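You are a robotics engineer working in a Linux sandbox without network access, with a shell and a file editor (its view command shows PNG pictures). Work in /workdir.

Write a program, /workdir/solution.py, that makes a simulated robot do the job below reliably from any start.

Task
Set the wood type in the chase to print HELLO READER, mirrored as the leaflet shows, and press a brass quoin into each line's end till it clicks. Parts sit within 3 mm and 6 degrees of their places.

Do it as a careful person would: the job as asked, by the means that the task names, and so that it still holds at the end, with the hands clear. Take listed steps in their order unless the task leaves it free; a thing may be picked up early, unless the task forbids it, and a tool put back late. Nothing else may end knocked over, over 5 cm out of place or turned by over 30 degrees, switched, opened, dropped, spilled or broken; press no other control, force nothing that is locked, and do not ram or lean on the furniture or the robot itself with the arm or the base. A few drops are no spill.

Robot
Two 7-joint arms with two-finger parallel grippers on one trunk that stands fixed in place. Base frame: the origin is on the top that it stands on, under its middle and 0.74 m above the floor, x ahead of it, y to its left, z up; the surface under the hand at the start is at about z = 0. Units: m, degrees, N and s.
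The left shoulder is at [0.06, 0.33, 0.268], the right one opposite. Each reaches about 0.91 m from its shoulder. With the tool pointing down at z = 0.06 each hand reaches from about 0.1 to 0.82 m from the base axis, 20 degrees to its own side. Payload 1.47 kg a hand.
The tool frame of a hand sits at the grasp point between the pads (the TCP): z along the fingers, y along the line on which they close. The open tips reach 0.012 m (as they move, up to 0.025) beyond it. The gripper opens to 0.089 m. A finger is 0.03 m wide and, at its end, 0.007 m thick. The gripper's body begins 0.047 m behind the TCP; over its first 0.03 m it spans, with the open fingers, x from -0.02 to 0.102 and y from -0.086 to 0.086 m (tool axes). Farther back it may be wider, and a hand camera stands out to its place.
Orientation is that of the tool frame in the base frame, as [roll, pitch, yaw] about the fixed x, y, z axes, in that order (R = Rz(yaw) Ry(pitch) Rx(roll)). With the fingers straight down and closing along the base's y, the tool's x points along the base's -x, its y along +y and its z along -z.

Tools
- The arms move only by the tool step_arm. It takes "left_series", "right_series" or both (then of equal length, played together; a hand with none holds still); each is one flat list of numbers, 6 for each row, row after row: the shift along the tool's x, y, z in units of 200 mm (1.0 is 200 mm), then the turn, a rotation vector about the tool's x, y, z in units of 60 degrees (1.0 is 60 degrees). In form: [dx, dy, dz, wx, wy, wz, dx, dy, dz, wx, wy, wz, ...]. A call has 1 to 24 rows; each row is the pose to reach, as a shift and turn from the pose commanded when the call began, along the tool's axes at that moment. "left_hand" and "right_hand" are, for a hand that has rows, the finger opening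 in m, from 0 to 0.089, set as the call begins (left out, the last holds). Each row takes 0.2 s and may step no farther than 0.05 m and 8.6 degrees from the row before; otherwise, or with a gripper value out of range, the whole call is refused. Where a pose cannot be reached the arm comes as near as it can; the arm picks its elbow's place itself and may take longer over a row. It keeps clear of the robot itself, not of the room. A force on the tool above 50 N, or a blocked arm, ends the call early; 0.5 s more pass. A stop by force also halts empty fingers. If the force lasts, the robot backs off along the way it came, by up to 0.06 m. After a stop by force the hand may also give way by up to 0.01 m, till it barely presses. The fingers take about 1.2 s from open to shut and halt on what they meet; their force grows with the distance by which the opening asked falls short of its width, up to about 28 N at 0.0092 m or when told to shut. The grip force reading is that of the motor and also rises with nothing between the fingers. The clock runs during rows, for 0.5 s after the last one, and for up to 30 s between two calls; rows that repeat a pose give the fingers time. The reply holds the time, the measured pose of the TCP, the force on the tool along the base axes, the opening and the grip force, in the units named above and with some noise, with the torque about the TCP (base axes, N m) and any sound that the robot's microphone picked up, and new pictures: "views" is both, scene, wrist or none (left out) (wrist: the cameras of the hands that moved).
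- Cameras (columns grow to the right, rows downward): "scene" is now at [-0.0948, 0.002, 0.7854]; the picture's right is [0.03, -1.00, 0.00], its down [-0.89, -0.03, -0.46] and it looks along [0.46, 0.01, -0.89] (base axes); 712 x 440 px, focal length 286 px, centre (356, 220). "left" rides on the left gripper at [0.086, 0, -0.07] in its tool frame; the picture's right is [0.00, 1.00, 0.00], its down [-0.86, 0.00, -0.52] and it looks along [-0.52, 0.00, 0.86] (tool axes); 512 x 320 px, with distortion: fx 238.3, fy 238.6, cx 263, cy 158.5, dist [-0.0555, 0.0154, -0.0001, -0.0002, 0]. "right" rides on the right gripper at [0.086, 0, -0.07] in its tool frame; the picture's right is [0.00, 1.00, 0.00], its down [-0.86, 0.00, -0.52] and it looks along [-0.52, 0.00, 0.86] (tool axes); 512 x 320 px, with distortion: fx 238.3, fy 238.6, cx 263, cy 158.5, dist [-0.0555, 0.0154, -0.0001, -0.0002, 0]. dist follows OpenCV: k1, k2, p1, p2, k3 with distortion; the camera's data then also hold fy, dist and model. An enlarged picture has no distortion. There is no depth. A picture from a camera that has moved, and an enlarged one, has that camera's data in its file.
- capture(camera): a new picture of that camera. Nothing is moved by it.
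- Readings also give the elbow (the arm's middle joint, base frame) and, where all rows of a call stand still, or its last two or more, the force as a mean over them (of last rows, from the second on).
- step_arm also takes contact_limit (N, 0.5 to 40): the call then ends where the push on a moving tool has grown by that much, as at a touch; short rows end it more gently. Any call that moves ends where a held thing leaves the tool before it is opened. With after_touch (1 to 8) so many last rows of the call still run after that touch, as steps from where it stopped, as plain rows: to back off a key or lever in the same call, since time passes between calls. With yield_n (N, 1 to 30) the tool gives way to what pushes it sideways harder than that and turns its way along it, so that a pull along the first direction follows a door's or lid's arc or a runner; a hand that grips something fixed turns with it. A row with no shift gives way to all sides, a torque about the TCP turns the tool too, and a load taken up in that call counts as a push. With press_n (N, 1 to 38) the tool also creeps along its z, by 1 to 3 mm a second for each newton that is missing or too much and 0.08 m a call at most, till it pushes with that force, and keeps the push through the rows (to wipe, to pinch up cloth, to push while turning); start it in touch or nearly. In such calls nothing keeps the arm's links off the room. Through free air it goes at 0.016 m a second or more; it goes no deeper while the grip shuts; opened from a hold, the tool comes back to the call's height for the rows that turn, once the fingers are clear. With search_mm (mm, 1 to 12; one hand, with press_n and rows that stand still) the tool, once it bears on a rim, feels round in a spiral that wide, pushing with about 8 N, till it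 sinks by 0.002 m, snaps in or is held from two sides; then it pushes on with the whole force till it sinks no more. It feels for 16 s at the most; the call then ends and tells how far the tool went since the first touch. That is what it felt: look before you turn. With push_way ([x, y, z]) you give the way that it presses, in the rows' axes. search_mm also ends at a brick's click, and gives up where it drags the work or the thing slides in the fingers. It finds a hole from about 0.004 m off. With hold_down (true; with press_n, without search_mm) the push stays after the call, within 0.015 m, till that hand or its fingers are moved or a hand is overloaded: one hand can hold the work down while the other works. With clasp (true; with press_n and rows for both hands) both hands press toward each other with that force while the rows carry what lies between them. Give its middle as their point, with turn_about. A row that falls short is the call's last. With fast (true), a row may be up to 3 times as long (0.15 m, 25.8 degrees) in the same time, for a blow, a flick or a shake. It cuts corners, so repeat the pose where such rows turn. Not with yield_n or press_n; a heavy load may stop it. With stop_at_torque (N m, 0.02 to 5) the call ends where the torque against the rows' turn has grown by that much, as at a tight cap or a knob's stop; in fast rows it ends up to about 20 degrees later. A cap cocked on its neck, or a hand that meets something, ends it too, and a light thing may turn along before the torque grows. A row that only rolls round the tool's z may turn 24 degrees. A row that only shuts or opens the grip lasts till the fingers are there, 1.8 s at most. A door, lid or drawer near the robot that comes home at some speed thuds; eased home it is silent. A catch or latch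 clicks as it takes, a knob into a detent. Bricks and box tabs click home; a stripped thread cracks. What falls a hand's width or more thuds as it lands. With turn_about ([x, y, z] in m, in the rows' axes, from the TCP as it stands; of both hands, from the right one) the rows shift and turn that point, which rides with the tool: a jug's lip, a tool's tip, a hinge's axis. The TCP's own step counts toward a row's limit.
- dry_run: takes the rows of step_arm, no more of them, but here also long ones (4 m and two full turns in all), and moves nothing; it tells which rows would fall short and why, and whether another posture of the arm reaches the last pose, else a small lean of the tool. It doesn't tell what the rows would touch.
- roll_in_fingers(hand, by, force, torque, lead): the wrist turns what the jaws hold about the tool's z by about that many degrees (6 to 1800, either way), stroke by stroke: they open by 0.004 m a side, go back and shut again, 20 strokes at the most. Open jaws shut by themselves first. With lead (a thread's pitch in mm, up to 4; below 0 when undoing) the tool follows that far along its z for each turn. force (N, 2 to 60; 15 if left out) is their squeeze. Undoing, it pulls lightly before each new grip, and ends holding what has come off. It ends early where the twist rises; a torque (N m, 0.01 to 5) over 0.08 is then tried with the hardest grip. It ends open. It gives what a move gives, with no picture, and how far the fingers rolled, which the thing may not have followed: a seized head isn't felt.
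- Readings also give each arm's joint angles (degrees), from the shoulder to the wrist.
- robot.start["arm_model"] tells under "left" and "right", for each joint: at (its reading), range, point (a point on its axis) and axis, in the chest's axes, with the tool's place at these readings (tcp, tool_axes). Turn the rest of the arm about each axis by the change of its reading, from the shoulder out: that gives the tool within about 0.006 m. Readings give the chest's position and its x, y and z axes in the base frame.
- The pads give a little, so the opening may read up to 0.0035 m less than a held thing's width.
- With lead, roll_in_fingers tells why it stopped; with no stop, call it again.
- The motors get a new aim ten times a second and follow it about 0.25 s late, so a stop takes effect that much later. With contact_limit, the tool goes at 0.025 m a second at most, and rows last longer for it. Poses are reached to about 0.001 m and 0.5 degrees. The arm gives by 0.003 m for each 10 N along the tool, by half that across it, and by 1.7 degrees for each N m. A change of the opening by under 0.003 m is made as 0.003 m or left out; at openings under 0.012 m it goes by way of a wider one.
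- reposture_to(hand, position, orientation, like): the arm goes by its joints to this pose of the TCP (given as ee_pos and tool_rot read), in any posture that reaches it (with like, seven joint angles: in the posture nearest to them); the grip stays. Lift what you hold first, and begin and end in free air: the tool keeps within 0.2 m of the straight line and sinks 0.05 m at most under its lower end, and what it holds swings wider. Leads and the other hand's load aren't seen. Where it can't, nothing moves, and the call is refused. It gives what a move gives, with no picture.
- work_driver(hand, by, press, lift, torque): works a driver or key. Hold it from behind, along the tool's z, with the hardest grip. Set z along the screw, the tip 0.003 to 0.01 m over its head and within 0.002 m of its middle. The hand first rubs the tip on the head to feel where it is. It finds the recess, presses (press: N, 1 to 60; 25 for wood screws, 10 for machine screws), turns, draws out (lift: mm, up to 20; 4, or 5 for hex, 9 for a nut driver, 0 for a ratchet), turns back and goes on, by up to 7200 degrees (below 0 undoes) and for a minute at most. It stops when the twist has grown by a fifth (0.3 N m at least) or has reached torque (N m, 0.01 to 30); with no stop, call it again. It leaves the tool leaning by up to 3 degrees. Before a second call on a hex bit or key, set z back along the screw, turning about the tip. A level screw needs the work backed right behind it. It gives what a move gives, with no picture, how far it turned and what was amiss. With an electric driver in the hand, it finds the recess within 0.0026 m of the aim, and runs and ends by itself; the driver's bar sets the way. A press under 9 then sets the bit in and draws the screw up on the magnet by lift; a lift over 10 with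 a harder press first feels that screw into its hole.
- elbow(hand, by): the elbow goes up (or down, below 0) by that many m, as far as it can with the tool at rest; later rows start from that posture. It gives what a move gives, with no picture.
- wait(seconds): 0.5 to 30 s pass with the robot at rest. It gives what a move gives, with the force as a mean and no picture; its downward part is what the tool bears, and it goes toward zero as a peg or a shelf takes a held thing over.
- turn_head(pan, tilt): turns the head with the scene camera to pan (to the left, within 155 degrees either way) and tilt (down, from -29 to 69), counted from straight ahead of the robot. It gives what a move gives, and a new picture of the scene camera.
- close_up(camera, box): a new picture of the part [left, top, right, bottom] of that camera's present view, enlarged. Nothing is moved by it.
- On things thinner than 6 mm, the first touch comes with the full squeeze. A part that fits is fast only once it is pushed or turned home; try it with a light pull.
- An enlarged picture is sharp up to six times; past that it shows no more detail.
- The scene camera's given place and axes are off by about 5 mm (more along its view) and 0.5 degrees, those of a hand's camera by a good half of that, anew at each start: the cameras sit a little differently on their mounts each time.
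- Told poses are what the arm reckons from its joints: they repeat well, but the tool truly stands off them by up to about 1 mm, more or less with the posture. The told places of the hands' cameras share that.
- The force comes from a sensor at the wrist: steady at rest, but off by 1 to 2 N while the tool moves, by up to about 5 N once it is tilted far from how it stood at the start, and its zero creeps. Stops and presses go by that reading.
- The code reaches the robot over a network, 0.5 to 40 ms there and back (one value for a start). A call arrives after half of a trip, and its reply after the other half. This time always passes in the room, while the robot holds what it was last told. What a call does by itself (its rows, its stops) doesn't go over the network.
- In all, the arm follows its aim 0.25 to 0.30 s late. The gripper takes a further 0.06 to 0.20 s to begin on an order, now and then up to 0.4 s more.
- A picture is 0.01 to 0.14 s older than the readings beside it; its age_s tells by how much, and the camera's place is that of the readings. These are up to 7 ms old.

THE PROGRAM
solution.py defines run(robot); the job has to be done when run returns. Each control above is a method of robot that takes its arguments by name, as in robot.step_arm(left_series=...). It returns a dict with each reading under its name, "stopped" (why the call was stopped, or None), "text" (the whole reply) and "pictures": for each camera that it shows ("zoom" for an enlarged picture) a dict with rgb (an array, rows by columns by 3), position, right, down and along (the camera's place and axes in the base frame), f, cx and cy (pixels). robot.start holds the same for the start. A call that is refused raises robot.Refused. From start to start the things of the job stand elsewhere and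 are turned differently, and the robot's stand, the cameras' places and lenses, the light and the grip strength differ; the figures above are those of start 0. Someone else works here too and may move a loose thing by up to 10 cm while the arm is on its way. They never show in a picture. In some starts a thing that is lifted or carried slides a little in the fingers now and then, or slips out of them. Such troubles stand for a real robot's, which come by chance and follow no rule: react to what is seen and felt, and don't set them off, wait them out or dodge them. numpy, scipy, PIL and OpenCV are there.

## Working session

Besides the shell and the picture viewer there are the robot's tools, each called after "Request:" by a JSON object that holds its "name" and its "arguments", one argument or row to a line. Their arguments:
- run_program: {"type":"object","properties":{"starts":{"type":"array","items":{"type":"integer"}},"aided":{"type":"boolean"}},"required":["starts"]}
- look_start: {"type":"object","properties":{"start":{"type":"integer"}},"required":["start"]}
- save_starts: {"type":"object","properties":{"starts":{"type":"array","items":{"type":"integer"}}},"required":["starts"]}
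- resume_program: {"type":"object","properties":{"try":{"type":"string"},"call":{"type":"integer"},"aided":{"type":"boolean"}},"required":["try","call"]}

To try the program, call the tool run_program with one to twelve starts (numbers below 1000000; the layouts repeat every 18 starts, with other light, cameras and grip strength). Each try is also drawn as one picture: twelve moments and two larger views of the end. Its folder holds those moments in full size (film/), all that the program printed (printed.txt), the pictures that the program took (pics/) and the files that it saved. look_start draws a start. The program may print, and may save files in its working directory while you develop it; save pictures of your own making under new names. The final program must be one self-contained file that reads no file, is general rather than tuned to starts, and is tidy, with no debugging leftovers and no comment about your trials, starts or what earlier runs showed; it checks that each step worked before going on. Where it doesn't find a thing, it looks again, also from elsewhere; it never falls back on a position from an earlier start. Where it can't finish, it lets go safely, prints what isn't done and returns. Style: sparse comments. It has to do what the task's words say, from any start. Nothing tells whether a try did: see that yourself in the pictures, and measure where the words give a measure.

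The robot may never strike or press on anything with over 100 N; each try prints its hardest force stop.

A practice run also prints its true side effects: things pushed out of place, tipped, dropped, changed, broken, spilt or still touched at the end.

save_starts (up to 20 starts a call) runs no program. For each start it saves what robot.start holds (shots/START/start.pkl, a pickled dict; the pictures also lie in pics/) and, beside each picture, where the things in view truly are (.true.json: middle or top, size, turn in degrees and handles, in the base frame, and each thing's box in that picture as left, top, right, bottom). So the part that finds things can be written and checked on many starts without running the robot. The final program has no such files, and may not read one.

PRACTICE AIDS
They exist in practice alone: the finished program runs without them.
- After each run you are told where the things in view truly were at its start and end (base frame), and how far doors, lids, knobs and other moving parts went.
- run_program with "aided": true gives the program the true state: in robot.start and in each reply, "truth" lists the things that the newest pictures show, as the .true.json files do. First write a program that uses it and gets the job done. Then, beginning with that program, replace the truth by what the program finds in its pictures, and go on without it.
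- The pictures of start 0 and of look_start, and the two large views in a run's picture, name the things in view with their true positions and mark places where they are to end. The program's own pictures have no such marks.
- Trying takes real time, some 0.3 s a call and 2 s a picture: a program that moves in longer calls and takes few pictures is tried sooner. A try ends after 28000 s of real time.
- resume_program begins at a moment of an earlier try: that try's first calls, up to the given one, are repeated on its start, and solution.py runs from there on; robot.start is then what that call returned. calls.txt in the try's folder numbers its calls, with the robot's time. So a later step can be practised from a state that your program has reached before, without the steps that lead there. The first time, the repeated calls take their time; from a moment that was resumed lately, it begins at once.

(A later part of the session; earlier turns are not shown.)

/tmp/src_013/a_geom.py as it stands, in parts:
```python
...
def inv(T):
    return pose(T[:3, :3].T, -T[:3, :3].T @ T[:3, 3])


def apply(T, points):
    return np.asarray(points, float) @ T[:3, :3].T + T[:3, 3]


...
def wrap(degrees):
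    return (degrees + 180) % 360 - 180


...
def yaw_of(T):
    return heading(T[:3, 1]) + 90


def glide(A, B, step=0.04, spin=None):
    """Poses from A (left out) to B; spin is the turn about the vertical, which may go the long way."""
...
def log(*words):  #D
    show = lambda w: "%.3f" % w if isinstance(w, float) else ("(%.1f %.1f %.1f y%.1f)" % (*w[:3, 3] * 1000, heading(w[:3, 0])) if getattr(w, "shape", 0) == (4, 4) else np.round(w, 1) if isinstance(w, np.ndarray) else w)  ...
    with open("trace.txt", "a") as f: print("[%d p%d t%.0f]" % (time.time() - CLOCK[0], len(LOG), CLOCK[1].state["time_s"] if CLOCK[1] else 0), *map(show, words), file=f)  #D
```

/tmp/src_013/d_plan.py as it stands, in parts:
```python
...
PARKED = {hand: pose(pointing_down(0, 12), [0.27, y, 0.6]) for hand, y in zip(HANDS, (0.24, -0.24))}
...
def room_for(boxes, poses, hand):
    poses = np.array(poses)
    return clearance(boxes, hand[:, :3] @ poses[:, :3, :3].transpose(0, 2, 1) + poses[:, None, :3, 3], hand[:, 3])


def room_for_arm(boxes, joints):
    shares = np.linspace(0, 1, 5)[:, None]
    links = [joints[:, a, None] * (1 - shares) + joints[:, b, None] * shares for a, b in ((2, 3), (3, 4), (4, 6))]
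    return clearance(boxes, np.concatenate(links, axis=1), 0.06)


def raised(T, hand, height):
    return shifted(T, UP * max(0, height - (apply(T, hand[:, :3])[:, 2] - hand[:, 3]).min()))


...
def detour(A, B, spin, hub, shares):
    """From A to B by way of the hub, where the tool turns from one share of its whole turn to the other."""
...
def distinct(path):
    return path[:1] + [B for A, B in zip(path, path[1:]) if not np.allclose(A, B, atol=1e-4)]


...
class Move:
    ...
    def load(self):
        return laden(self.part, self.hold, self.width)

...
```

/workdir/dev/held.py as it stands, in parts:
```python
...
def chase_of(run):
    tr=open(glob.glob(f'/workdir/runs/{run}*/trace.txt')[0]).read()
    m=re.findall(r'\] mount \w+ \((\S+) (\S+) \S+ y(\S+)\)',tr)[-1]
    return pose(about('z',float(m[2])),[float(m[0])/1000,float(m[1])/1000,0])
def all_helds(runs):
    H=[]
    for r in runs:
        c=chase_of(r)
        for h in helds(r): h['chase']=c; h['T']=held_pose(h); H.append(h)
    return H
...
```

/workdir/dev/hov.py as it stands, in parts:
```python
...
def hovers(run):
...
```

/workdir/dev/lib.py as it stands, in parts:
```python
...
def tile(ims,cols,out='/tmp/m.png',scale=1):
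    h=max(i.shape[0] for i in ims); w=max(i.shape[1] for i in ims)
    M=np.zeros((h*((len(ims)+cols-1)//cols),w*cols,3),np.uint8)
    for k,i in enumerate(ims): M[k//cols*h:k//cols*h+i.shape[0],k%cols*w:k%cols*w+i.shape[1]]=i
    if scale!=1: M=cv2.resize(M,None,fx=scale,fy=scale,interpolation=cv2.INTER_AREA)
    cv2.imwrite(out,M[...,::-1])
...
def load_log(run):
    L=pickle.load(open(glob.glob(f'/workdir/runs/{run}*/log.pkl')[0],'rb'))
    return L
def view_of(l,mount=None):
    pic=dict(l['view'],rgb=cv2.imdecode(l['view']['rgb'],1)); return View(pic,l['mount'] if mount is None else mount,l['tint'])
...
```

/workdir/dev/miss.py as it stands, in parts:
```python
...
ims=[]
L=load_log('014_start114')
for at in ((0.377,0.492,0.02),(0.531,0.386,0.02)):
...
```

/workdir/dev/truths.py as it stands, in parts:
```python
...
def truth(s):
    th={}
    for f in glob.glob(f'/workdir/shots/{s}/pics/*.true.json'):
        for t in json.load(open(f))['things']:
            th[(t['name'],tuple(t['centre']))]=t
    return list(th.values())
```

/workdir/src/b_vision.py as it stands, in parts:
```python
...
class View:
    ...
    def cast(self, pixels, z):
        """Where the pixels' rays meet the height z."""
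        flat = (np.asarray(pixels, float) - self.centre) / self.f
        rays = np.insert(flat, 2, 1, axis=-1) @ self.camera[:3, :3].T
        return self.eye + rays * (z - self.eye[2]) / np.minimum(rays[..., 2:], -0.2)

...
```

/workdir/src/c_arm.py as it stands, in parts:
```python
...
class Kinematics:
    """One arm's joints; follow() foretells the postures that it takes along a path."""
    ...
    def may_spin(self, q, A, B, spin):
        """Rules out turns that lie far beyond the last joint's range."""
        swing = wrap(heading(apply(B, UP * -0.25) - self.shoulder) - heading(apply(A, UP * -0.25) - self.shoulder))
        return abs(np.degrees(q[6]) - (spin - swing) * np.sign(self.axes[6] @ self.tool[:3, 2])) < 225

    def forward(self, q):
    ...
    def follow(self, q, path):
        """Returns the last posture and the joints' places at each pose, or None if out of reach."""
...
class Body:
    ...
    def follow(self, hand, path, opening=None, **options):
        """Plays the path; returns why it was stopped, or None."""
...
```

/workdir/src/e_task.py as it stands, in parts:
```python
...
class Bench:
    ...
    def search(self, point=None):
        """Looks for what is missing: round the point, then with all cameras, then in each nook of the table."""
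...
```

View /tmp/m.png

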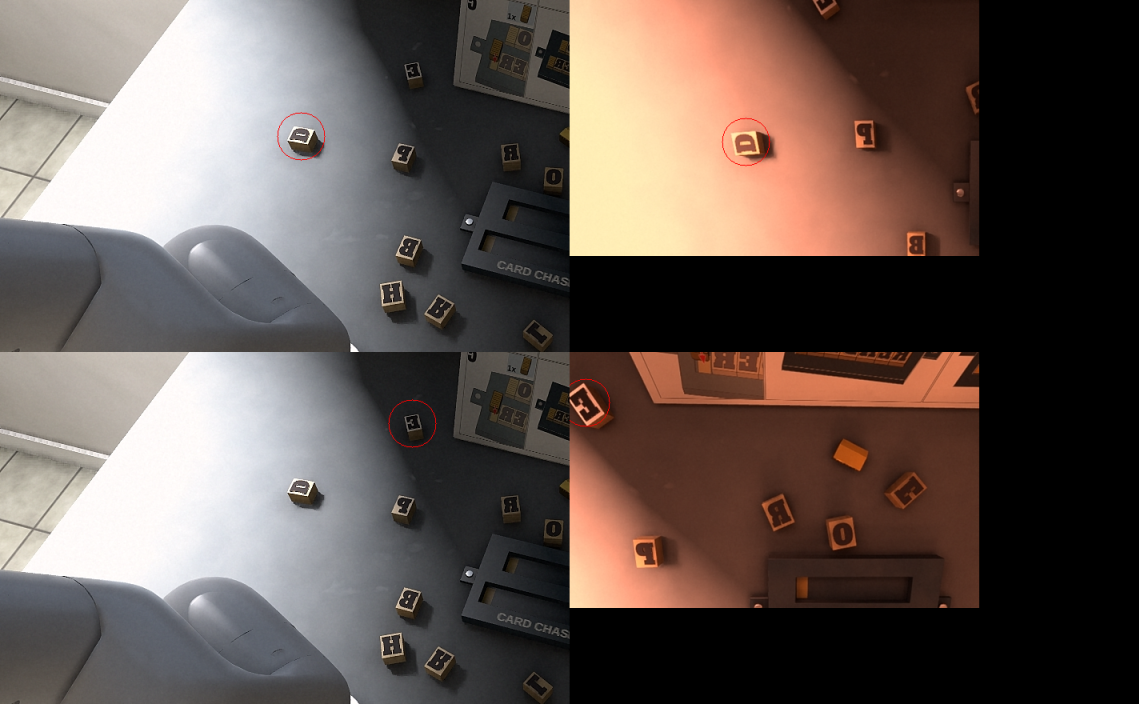

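```bash
cd /workdir/runs; for s in 109 112 115 116 117 118 120; do echo "== $s"; grep -v "scan\|clutter\|calibr" 014_start$s/trace.txt | awk '/ MOVE /{buf=""} {buf=buf"\n"substr($0,1,150)} /TROUBLE|STOPPED|NOWAY/ && !/it slid/{print buf; buf=""; n=2} n>0&&/hover/{print "   NEXT " substr($0,1,120); n=0}' | grep -v "^$\|  off" | tail -n 26; done
```

```text
== 109
[360 p44 t268] MOVE the quoin of HELLO right direct (199.6 39.5 37.5 y95.5) lean 0 0.042 [-10.    0.   27.5]
[360 p45 t268] NOWAY to park left
   NEXT [376 p46 t288] hover q0.617(198.4,41.5,8.0)
[629 p71 t500] MOVE the quoin of READER right direct (439.4 8.8 37.5 y94.9) lean -0 0.042 [-10.   -0.   27.5]
[631 p71 t503]   travel r 10 [ 75.  22. -35. 118.  18.  45. -66.] [-1. -0.  1. -0. -1.  0.  1.] 
[631 p72 t503] hover q0.677(437.5,15.4,10.0)
[635 p72 t507] grip 29.900 25.200 [0.1 0.4 0.9]
[641 p72 t513]   travel r 29 [109.  27. -57. 122.  32.  47.  61.] [14.  9. -9. -1. 12.  5. 61.] stopped in row 20 (right hand): the held thing left th
[641 p72 t513] TROUBLE stopped on the way: stopped in row 20 (right hand): the held thing left the tool; the commanded pose is now the measured one
   NEXT [653 p75 t522] hover q0.820(409.7,21.5,9.7)
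== 112
[547 p67 t421] MOVE the quoin of READER left staging (39.0 -117.6 30.5 y-2.4) lean 0 0.032 [-22.5   4.    0. ]
[551 p67 t426]   travel r 15 [ 23. -31.   3.  80.  -4. 119.  23.] [ 1. -0. -0.  0. -0.  0.  0.] 
[555 p67 t431]   travel l 20 [ 35.  18.  58. 131. -24.  41. 108.] [-3.  2.  3. -0. -3.  1.  2.] 
[556 p68 t431] hover q0.872(40.0,-116.2,8.0)
[560 p68 t435] grip 20.100 28.400 [0.6 0.4 0.1]
[565 p68 t439]   travel l 7 [  7.  -5.  63. 151.   9.  32.  60.] [-6. -1.  7. -0.  3.  0. -2.] stopped in row 8 (left hand): the held thing left the t
[565 p68 t439] TROUBLE stopped on the way: stopped in row 8 (left hand): the held thing left the tool; the commanded pose is now the measured one
   NEXT [578 p71 t450] hover q0.887(196.8,-3.3,8.0)
== 115
[310 p38 t208] MOVE the E of HELLO right direct (194.4 -16.5 36.5 y59.2) lean -0 0.042 [-7.5 -0.  25. ]
[311 p38 t210]   travel r 1 [ 55. -10.  13. 154.   3.  36.   6.] [ 0. -0. -0.  0.  1. -0. -1.] 
[311 p39 t210] hover E0.970(199.7,-10.9,11.5)
[314 p39 t214] grip 30.000 25.000 [-0.4  0.2 -0.5]
[316 p39 t215] TROUBLE it slipped out
   NEXT [403 p76 t293] hover P0.934(386.9,243.0,11.5) E0.965(335.8,260.2,11.5)
[440 p81 t327] MOVE the L of HELLO right direct (490.3 -192.9 36.5 y-103.1) lean 0 0.042 [-8.3  0.  25. ]
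[443 p81 t331]   travel l 14 [ 28. -31.   1.  80.  -6. 119.  26.] [-1.  0.  0. -0.  0.  0. -0.] 
[446 p81 t334]   travel r 15 [ 25.   9.  -7. 131.   2.  40. 120.] [ 2. -0. -2.  0.  1. -0. -1.] 
[447 p82 t334] hover L0.981(486.4,-197.6,11.5) q0.744(547.0,-219.1,8.0)
[450 p82 t339] grip 30.000 24.300 [-0.3  0.1 -0.8]
[456 p82 t342]   travel r 9 [ 45.  14.   7. 128.  -2.  39. 144.] [ 1. -0. -0. -0. -0. -0.  0.] 
[456 p83 t342] held [-0.2  1.6  0. ] 7.716 0.689
[456 p83 t342] TROUBLE it slid in the fingers
[469 p83 t353]   travel r 48 [ 32.   1.  32. 143.  -1.  36. -97.] [  2.  -1.   2.   4.   1.  -3. -63.] stopped in row 14 (right hand): the held thing 
[469 p83 t353] STOPPED stopped on the way: stopped in row 14 (right hand): the held thing left the tool; the commanded pose is now the measured one
== 116
[217 p32 t122] MOVE the L of HELLO left direct (225.4 101.3 36.5 y-28.7) lean 0 0.042 [-6.2  0.  25. ]
[218 p32 t124]   travel l 1 [ 22. -27.  37. 164.  24.  40.   8.] [ 0.  0. -0.  0.  0. -0. -0.] 
[218 p33 t124] hover L0.964(219.8,104.1,11.5)
[221 p33 t127] TROUBLE the fingers met something
   NEXT [224 p34 t129] hover L0.963(219.8,104.1,11.5)
[222 p33 t128] MOVE the L of HELLO left direct (225.2 101.1 36.5 y-28.9) lean 0 0.042 [-6.2  0.  25. ]
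[223 p33 t129]   travel l 1 [ 22. -26.  36. 164.  24.  40.   8.] [ 0. -0. -0.  0.  0. -0. -0.] 
[224 p34 t129] hover L0.963(219.8,104.1,11.5)
[226 p34 t132] TROUBLE the fingers met something
   NEXT [238 p35 t145] hover L0.950(327.3,-201.9,11.5)
[1020 p104 t861] MOVE the R of READER right direct (204.5 95.6 36.5 y-29.5) lean -0 0.042 [-6.2 -0.  25. ]
[1021 p104 t862]   travel r 1 [ 24.  13.  48. 132. -15.  40. 112.] [-0.  0.  0.  0.  0. -0. -0.] 
[1021 p105 t862] hover R0.949(199.2,98.8,11.5)
[1024 p105 t866] grip 30.000 25.200 [ 0.1 -0.6 -0.2]
[1030 p105 t872]   travel r 20 [  9.  37.  60. 115. -42.  52.   1.] [ 1. -1. -1.  0.  2. -1. -1.] 
[1031 p106 t872] held [ 3.   0.1 -0. ] 6.609 0.543
[1031 p106 t872] TROUBLE it slid in the fingers
[1040 p106 t879]   travel r 24 [ 31.  14.  40. 133. -14.  38. 141.] [-2.  1.  2.  0. -1. -0.  1.] 
[1043 p106 t881] set down (198.1 99.0 11.4 y121.0) -0.100 [ 0.1 -0.5  0.6]
[1045 p106 t884] STOPPED the R of READER could not be set
== 117
[351 p42 t244] MOVE the R of READER right direct (400.8 -230.7 36.5 y104.2) lean 0 0.042 [-6.2  0.  25. ]
[353 p42 t247]   travel r 9 [-36. -12.  54. 151.  15.  37. -99.] [-3. -1.  4.  0.  2.  0. -2.] 
[354 p43 t247] hover R0.964(399.1,-226.1,11.5)
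[357 p43 t251] grip 30.000 24.400 [ 0.  -0.1  0.2]
[359 p43 t252] TROUBLE no way to the chase
   NEXT [371 p44 t262] hover R0.962(407.4,-130.5,11.5)
[602 p63 t459] MOVE the quoin of READER right direct (413.6 -139.3 37.5 y116.9) lean -0 0.042 [-10.    0.   27.5]
[604 p63 t462]   travel r 10 [ 68.   1. -40. 142.   2.  37. -90.] [ 2. -0. -1.  0. -0.  0.  0.] 
[605 p64 t462] hover q0.772(408.6,-132.7,10.0)
[609 p64 t466] grip 30.000 25.900 [0.2 0.  0.5]
[612 p64 t469]   travel r 32 [ 68.   2. -36. 142.   2.  36. -68.] [ 31.  19.  -2. -19.  17.   6. 206.] stopped in row 4 (right hand): the held thing l
[612 p64 t469] TROUBLE stopped on the way: stopped in row 4 (right hand): the held thing left the tool; the commanded pose is now the measured one
   NEXT [618 p67 t475] hover q0.773(447.6,-165.3,8.0)
== 118
[879 p94 t734] MOVE the quoin of READER right direct (357.3 -136.6 37.5 y133.6) lean -0 0.042 [-10.    0.   27.5]
[881 p94 t738]   travel r 10 [ -24.  -14.   59.  151.   20.   38. -115.] [-0. -0.  0.  0.  1. -0. -0.] 
[882 p95 t738] hover q0.728(351.6,-130.7,10.0)
[885 p95 t742] grip 29.900 25.100 [0.  0.4 0.9]
[886 p95 t743] TROUBLE no way to the chase
   NEXT [907 p96 t763] hover q0.761(352.2,-129.2,10.0)
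== 120
[8 p0 t10]   travel l 26 [ 11. -31.   7.  80.   0. 119.  18.] [ 0. -0. -0.  0.  0. -0.  0.] 
[14 p0 t16]   travel r 26 [-12. -34.  15.  80.   9. 120.   7.] [-1. -0.  0.  0.  0. -0. -0.] 
[29 p4 t18] chase scene [0.84, 0.4, 0.39, 0.26] (319.5 -280.5 0.0 y-90.0) 0.831
[51 p4 t18] leaflet (-36.0 190.0 0.0 y2.0) 1.0174079
[64 p4 t35]   travel l 24 [ 46.  46.  31.  75. -24.  65. 169.] [-2.  2.  4. -1. -3.  2.  2.] 
[69 p5 t39]   travel l 14 [ 51.  38.  37.  75. -49.  75.  96.] [ 0.  0.  0. -0. -0.  0.  0.] 
[75 p6 t43]   travel l 14 [ 40.  61.  54.  62. -46.  77.  -3.] [ 0. -1. -1.  0.  1. -0. -0.] 
[77 p7 t43] mount left (319.1 -280.9 0.0 y-89.9) [ 3.1 -0.7 -5.8] [ 6.7  0.8 -0.2] 0.185
[78 p8 t43] NOWAY to park left
   NEXT [172 p29 t85] hover H0.973(240.1,85.4,11.5)
[356 p50 t257] MOVE the quoin of HELLO right direct (440.5 -350.4 37.5 y99.5) lean -0 0.042 [-10.    0.   27.5]
[358 p50 t260]   travel r 10 [ -20.   -3.   17.  146.    2.   37. -104.] [ 0. -0. -0.  0. -0.  0. -0.] 
[358 p51 t260] hover q0.712(440.7,-342.5,10.0)
[362 p51 t265] grip 29.900 25.500 [-0.1  0.5  0.4]
[363 p51 t266] TROUBLE it slipped out
   NEXT [376 p54 t280] hover q0.933(208.1,-206.5,8.0)
```

```bash
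cd /workdir/dev; grep -h "NOWAY\|DRY" ../runs/014_start*/trace.txt | cut -c1-260; cat > noway.py <<'EOF'
from held import *
for s in range(109,121):
    for l in load_log('014_start%d'%s):
        if 'noway' in l:
            hand,q,A,shape,boxes=l['noway']; arm=Kinematics(l['start'],hand); B=PARKED[hand]
            print(s,hand,np.degrees(q).round(),A[:3,3],round(yaw_of(A)),'ends',room_for(boxes,[A,B],shape)*1000,np.degrees(arm.limits).round()[1])
            short=wrap(yaw_of(B)-yaw_of(A))
            for spin in (short,short-np.copysign(360,short)):
                print('  spin',round(spin),arm.may_spin(q,A,B,spin))
                if not arm.may_spin(q,A,B,spin): continue
                for height in (0.045,0.21):
                    tops=raised(A,shape,height),raised(B,shape,height)
                    path=distinct([A]+glide(A,tops[0])+detour(*tops,spin,None,None)+glide(tops[1],B))[1:]
                    n=max(k for k in range(len(path)+1) if k==0 or arm.follow(q,path[:k]))
                    r=arm.follow(q,path[:n]) if n else None
                    print('    h',height,'room',room_for(boxes,path,shape).min()*1000,'follow',n,len(path),r and np.degrees(r[0]).round(), r and room_for_arm(boxes[:-1],r[1]).min())
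EOF
python noway.py; grep -n "fell short\|falls short\|short" ../runs/014_start116/calls.txt | head -5; sed -n 1,3p ../runs/014_start116/calls.txt | cut -c1-200; python - <<'EOF'
import pickle
s=pickle.load(open('/workdir/shots/0/start.pkl','rb')); print(s['arm_model']['left']['range'])
EOF
```

```text
[360 p45 t268] NOWAY to park left
[612 p71 t484] DRY right hand would fall short: row 5, 6 (row 5: the arm would meet the other arm; short by 0.049 m and 0.0 degrees; another posture of the arm reaches the last pose)
[223 p25 t71] DRY left hand would fall short: row 2, 3 (row 2: the arm would meet the other arm; short by 0.024 m and 2.0 degrees; another posture of the arm reaches the last pose)
[224 p25 t71] DRY left hand would fall short: row 2, 3 (row 2: the arm would meet the other arm; short by 0.016 m and 1.0 degrees; another posture of the arm reaches the last pose)
[225 p25 t71] DRY left hand would fall short: row 3, 4 (row 3: the arm would meet the other arm; short by 0.016 m and 0.0 degrees; another posture of the arm reaches the last pose)
[247 p51 t147] DRY right hand would fall short: row 3 (row 3: the arm would meet the robot's body; short by 0.047 m and 0.0 degrees; no clear posture reaches the last pose from here)
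[248 p51 t147] DRY right hand would fall short: row 4 (row 4: the arm would meet the robot's body; short by 0.047 m and 0.0 degrees; no clear posture reaches the last pose from here)
[249 p51 t147] DRY right hand would fall short: row 4 (row 4: the arm would meet the robot's body; short by 0.047 m and 0.0 degrees; no clear posture reaches the last pose from here)
[544 p99 t404] DRY left hand would fall short: row 3, 4 (row 3: the arm would meet the other arm; short by 0.023 m and 13.0 degrees; no clear posture reaches the last pose from here)
[737 p179 t580] DRY left hand would fall short: row 4 (row 4: the arm would meet the other arm; short by 0.057 m and 34.0 degrees; no clear posture reaches the last pose from here)
[1362 p467 t1178] DRY left hand would fall short: row 4 (row 4: the arm would meet the other arm; short by 0.048 m and 29.0 degrees; no clear posture reaches the last pose from here)
[1436 p507 t1243] DRY left hand would fall short: row 4 (row 4: the arm would meet the other arm; short by 0.049 m and 29.0 degrees; no clear posture reaches the last pose from here)
[1585 p587 t1380] DRY left hand would fall short: row 4 (row 4: the arm would meet the other arm; short by 0.05 m and 30.0 degrees; no clear posture reaches the last pose from here)
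[1659 p627 t1448] DRY left hand would fall short: row 4 (row 4: the arm would meet the other arm; short by 0.049 m and 29.0 degrees; no clear posture reaches the last pose from here)
[1742 p667 t1520] DRY left hand would fall short: row 4 (row 4: the arm would meet the other arm; short by 0.049 m and 29.0 degrees; no clear posture reaches the last pose from here)
[1820 p707 t1592] DRY left hand would fall short: row 4 (row 4: the arm would meet the other arm; short by 0.049 m and 29.0 degrees; no clear posture reaches the last pose from here)
[1970 p787 t1725] DRY left hand would fall short: row 4 (row 4: the arm would meet the other arm; short by 0.05 m and 30.0 degrees; no clear posture reaches the last pose from here)
[467 p56 t355] DRY right hand would fall short: row 1 (row 1: the arm would meet the other arm; short by 0.121 m and 10.0 degrees; another posture of the arm reaches the last pose)
[468 p56 t355] DRY right hand would fall short: row 1 (row 1: the arm would meet the other arm; short by 0.084 m and 0.0 degrees; another posture of the arm reaches the last pose)
[468 p56 t355] DRY right hand would fall short: row 1 (row 1: the arm would meet the other arm; short by 0.084 m and 0.0 degrees; another posture of the arm reaches the last pose)
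[748 p85 t610] DRY right hand would fall short: row 3, 4 (row 3: the arm would meet the other arm; short by 0.012 m and 8.0 degrees; no clear posture reaches the last pose from here; it does with the tool turned by [9.0, -12.0, -3.0] degrees about the base axe
[750 p85 t610] DRY right hand would fall short: row 4, 5 (row 4: the arm would meet the other arm; short by 0.012 m and 3.0 degrees; no clear posture reaches the last pose from here; it does with the tool turned by [9.0, -12.0, -3.0] degrees about the base axe
[750 p85 t610] DRY right hand would fall short: row 5, 6 (row 5: the arm would meet the other arm; short by 0.011 m and 0.0 degrees; no clear posture reaches the last pose from here; it does with the tool turned by [9.0, -12.0, -3.0] degrees about the base axe
[786 p89 t647] DRY right hand would fall short: row 1, 2 (row 1: the arm would meet the other arm; short by 0.009 m and 1.0 degrees; no clear posture reaches the last pose from here; it does with the tool turned by [-7.0, 13.0, 0.0] degrees about the base axes
[787 p89 t647] DRY right hand would fall short: row 4 (row 4: the arm would meet the other arm; short by 0.199 m and 0.0 degrees; no clear posture reaches the last pose from here; it does with the tool turned by [-7.0, 13.0, 0.0] degrees about the base axes)
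[788 p89 t647] DRY right hand would fall short: row 4 (row 4: the arm would meet the other arm; short by 0.199 m and 0.0 degrees; no clear posture reaches the last pose from here; it does with the tool turned by [-7.0, 13.0, 0.0] degrees about the base axes)
[235 p32 t134] DRY left hand would fall short: row 5, 6 (row 5: the arm would meet the robot's body; short by 0.005 m and 5.0 degrees; another posture of the arm reaches the last pose)
[236 p32 t134] DRY left hand would fall short: row 7, 8 (row 7: the arm would meet the robot's body; short by 0.012 m and 0.0 degrees; another posture of the arm reaches the last pose)
[238 p32 t134] DRY left hand would fall short: row 6, 7 (row 6: the arm would meet the robot's body; short by 0.004 m and 4.0 degrees; another posture of the arm reaches the last pose)
[297 p39 t192] DRY right hand would fall short: row 4, 5 (row 4: the arm would meet the other arm; short by 0.018 m and 11.0 degrees; another posture of the arm reaches the last pose)
[505 p58 t378] DRY right hand would fall short: row 3 (row 3: the arm would meet the robot's body; short by 0.028 m and 0.0 degrees; no clear posture reaches the last pose from here)
[506 p58 t378] DRY right hand would fall short: row 3 (row 3: the arm would meet the robot's body; short by 0.028 m and 0.0 degrees; no clear posture reaches the last pose from here)
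[506 p58 t378] DRY right hand would fall short: row 3 (row 3: the arm would meet the robot's body; short by 0.028 m and 0.0 degrees; no clear posture reaches the last pose from here)
[511 p58 t378] DRY right hand would fall short: row 6, 7 (row 6: the arm would meet the other arm; short by 0.02 m and 8.0 degrees; no clear posture reaches the last pose from here; it does with the tool turned by [-6.0, 13.0, 4.0] degrees about the base axes)
[512 p58 t378] DRY right hand would fall short: row 6, 7 (row 6: the arm would meet the other arm; short by 0.006 m and 1.0 degrees; no clear posture reaches the last pose from here; it does with the tool turned by [-6.0, 13.0, 4.0] degrees about the base axes
[514 p58 t378] DRY right hand would fall short: row 7, 8 (row 7: the arm would meet the other arm; short by 0.008 m and 3.0 degrees; no clear posture reaches the last pose from here; it does with the tool turned by [-6.0, 13.0, 4.0] degrees about the base axes
[518 p58 t384] DRY left hand would fall short: row 4 (row 4: the arm would meet the robot's body; short by 0.029 m and 0.0 degrees; no clear posture reaches the last pose from here; it does with the tool turned by [9.0, -27.0, -10.0] degrees about the base axe
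[78 p8 t43] NOWAY to park left
109 left [  24.   82.   77.   87.  -50.  133. -146.] [0.2  0.   0.07] 95 ends [12. 12.] [171.  90.  70. 177. 100. 174. 171.]
  spin -95 False
  spin 265 True
    h 0.045 room 12.0 follow 12 40 [ -37.   70.  100.  121.  -21.   99. -101.] 0.012
    h 0.21 room 12.0 follow 14 44 [ -25.   54.  100.  103.   -7.  115. -112.] 0.012
120 left [ 40.  61.  54.  62. -46.  77.  -3.] [ 0.32 -0.29  0.11] -90 ends [12. 12.] [171.  90.  70. 177. 100. 174. 171.]
  spin 90 True
    h 0.045 room 12.0 follow 5 19 [  3.  27.  72. 101. -28.  69.  16.] 0.012
    h 0.21 room -31.94324643012292 follow 9 21 [ -1.  19.  75.  90. -19.  82.  12.] 0.012
  spin -270 False
1 1.8 s step_arm
2 3.4 s step_arm
3 3.5 s dry_run
[[-175.0, 175.0], [-116.0, 118.0], [-175.0, 175.0], [-3.0, 181.0], [-175.0, 175.0], [-95.0, 178.0], [-175.0, 175.0]]
```

```bash
cd /workdir/dev; cat > h3.py <<'EOF'
from held import *
runs=['014_start%d'%s for s in range(109,121)]
H=all_helds(runs); print(Counter(min(h['l']['truth'],key=lambda t:np.linalg.norm(np.array(t['centre'])-h['T'][:3,3])).get('tilt',0) for h in H))
for s in range(18):
    c=Counter(t['name'].split()[1] for t in truth(s) if 'block' in t['name'] or 'quoin' in t['name']); m=Counter(list('helloreader')+['quoin']*2)-c
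    if m: print('layout',s,'unseen',dict(m))
L=load_log('014_start115'); print([t for t in L[-1]['truth'] if t['centre'][2]>0.012 and t['centre'][2]<0.019 and 'letter' in t['name']])
Q=[]
for r in runs:
    for l in open(f'/workdir/runs/{r}/trace.txt'):
        m=re.search(r'travel (\w) \d+ \[(.*?)\] \[(.*?)\]',l)
        if m and 'stopped' not in l: Q.append([float(x) for x in m[2].split()]+[float(x) for x in m[3].split()])
Q=np.array(Q); print(len(Q)); print(np.percentile(Q[:,:7],[0,1,5,95,99,100],axis=0)); print(np.percentile(np.abs(Q[:,7:]),[50,95,99,100],axis=0))
s=pickle.load(open('/workdir/shots/11/start.pkl','rb')); K=Kinematics(s,'left'); T,p,_=K.forward(np.radians([70,-79,10,153,10,104,-1])); c=chase_of('014_start119'); print(p, apply(inv(c),p), T[:3,3])
EOF
python h3.py; cd ../runs; grep -h "leaflet" 014_start*/trace.txt | cut -c1-70 | awk 'NR%2==0'
```

```text
Counter({0: 124, 1: 46, 4: 1, 3: 1, 2: 1})
layout 11 unseen {'o': 1}
[{'name': 'letter e block', 'centre': [0.189, -0.005, 0.015], 'size': [0.021, 0.03, 0.023], 'yaw': 67.0, 'tilt': 90, 'foot_top_z': [0.0, 0.03]}]
1072
[[ -70.    -91.    -70.     46.    -69.    -48.   -170.  ]
 [ -37.29  -84.29  -48.     60.    -49.29   32.71 -161.29]
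 [ -17.    -77.    -36.     80.    -36.     34.   -114.  ]
 [  74.     38.45   61.    162.     34.    120.    145.45]
 [  95.     55.29   75.87  169.29   56.29  124.    161.29]
 [ 117.     83.     94.    176.     96.    132.    169.  ]]
[[1. 0. 1. 0. 0. 0. 0.]
 [3. 1. 3. 1. 2. 1. 1.]
 [4. 2. 4. 1. 3. 1. 2.]
 [7. 5. 7. 1. 5. 5. 4.]]
[[ 0.06  0.33  0.27]
 [ 0.06  0.33  0.27]
 [-0.04  0.6   0.32]
 [-0.04  0.59  0.37]
 [ 0.02  0.29  0.54]
 [ 0.02  0.29  0.54]
 [ 0.05  0.21  0.45]] [[-0.47  0.16  0.27]
 [-0.47  0.16  0.27]
 [-0.73  0.28  0.32]
 [-0.73  0.27  0.37]
 [-0.46  0.1   0.54]
 [-0.46  0.1   0.54]
 [-0.4   0.06  0.45]] [0.05 0.21 0.3 ]
[117 p12 t67] leaflet (-6.0 215.0 0.0 y0.0) 0.8797162
[123 p11 t71] leaflet (54.0 185.0 0.0 y0.0) 1.7948534
[160 p12 t81] leaflet (126.0 170.0 0.0 y-0.0) 1.2073092
[116 p11 t58] leaflet (-84.0 200.0 0.0 y0.0) 1.2474352
[108 p11 t59] leaflet (-90.0 180.0 0.0 y-0.0) 1.5313175
[136 p13 t73] leaflet (6.0 215.0 0.0 y-0.0) 1.0592695
[139 p11 t60] leaflet (-84.0 160.0 0.0 y2.0) 1.6932734
[132 p11 t62] leaflet (72.0 185.0 0.0 y-2.0) 1.3740768
[139 p11 t59] leaflet (60.0 200.0 0.0 y-4.0) 1.2673545
[138 p11 t62] leaflet (18.0 180.0 0.0 y-4.0) 1.5409465
[146 p12 t77] leaflet (96.0 215.0 0.0 y2.0) 1.6548904
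[130 p12 t66] leaflet (-36.0 190.0 0.0 y2.0) 1.2661263
```

```bash
cd /workdir/dev; cat > seg.py <<'EOF'
from hov import *
def patches(view):
    grain=view.grain(view.cast(view.size/2,0.01))
    small=cv2.resize(np.dstack([view.warmth,np.log(view.rgb.mean(2)+10)/4]),None,fx=grain/0.004,fy=grain/0.004,interpolation=cv2.INTER_AREA)
    from scipy.ndimage import percentile_filter
    back=cv2.resize(percentile_filter(small[...,0],25,size=21,mode='reflect'),tuple(view.size))
    return view.warmth-back
ims=[]
def add(l):
    v=view_of(l); e=patches(v); ims.append(v.rgb.astype(np.uint8)); 
    ims.append(np.dstack([np.clip(e*600,0,255),(e>0.1)*120,(e>0.2)*255]).astype(np.uint8))
L=load_log('014_start115'); add(L[39]); add(L[40])
L=load_log('014_start114'); add(L[45]); add(L[41]); add(L[49])
for s in (109,111,116,117,120): add(hovers('014_start%d'%s)[3]['l'])
tile(ims,4,scale=0.62)
EOF
python seg.py
```

```text
(no output)
```

View /tmp/m.png

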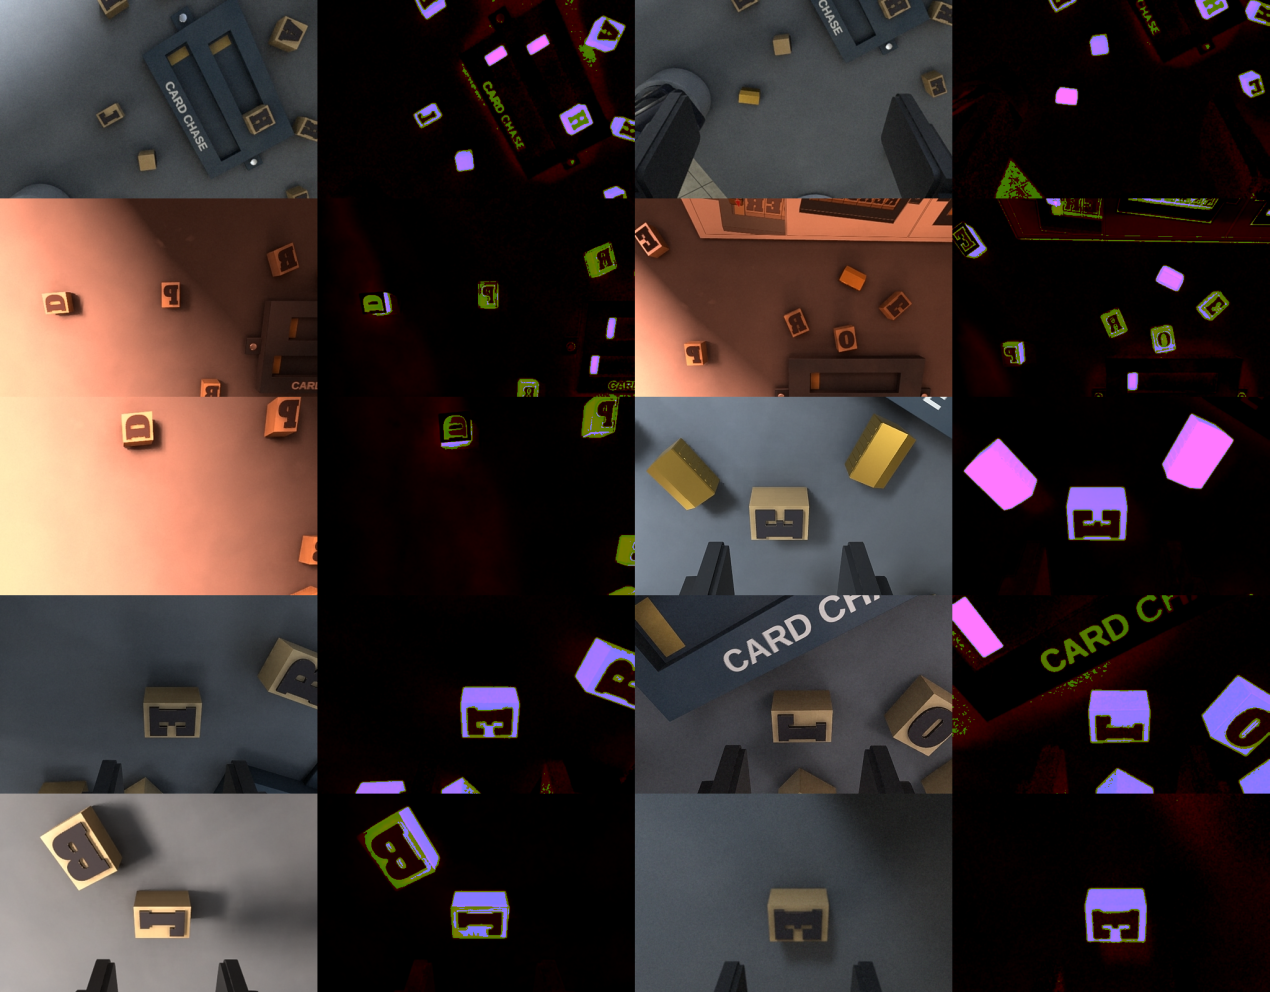

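```bash
cd /workdir && ls && ls src dev runs && wc -l src/*.py && cat build.py
```

```text
build.py
dev
pics
runs
shots
solution.py
src
start0
dev:
base.py
cal.py
cal2.py
glyphs.pkl
glyphs.py
grip.py
h2.py
h3.py
held.py
hov.py
k1.py
k2.py
kin.py
lib.py
meas1.py
meas2.py
meas3.py
miss.py
mock.py
mont.py
noway.py
plan_test.py
seg.py
t1.py
t2.py
test_line.py
truths.py
v1.py
v2.py
v3.py
v4.py
v5.py
v6.py
v7.py
why.py

runs:
002_start1
003_start0
004_start0
005_start0
006_start0
007_start0
008_start0
009_start20
009_start21
009_start25
009_start30
010_start0
011_start0
012_start0
013_start0
014_start109
014_start110
014_start111
014_start112
014_start113
014_start114
014_start115
014_start116
014_start117
014_start118
014_start119
014_start120

src:
a_geom.py
b_vision.py
c_arm.py
d_plan.py
e_task.py
  126 src/a_geom.py
  512 src/b_vision.py
  233 src/c_arm.py
  199 src/d_plan.py
  569 src/e_task.py
 1639 total
import glob,sys,re
text="".join(open(f).read().rstrip("\n")+"\n\n" for f in sorted(glob.glob('/workdir/src/[a-y]_*.py'))).rstrip("\n")+"\n"
if len(sys.argv)>1 and sys.argv[1]=='final':
    text="".join(l for l in text.splitlines(True) if not l.rstrip().endswith('#D'))
    text=re.sub(r"\n{4,}","\n\n\n",text)
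compile(text,'solution.py','exec')
open('/workdir/solution.py','w').write(text)
print(len(text.splitlines()),'lines')
```

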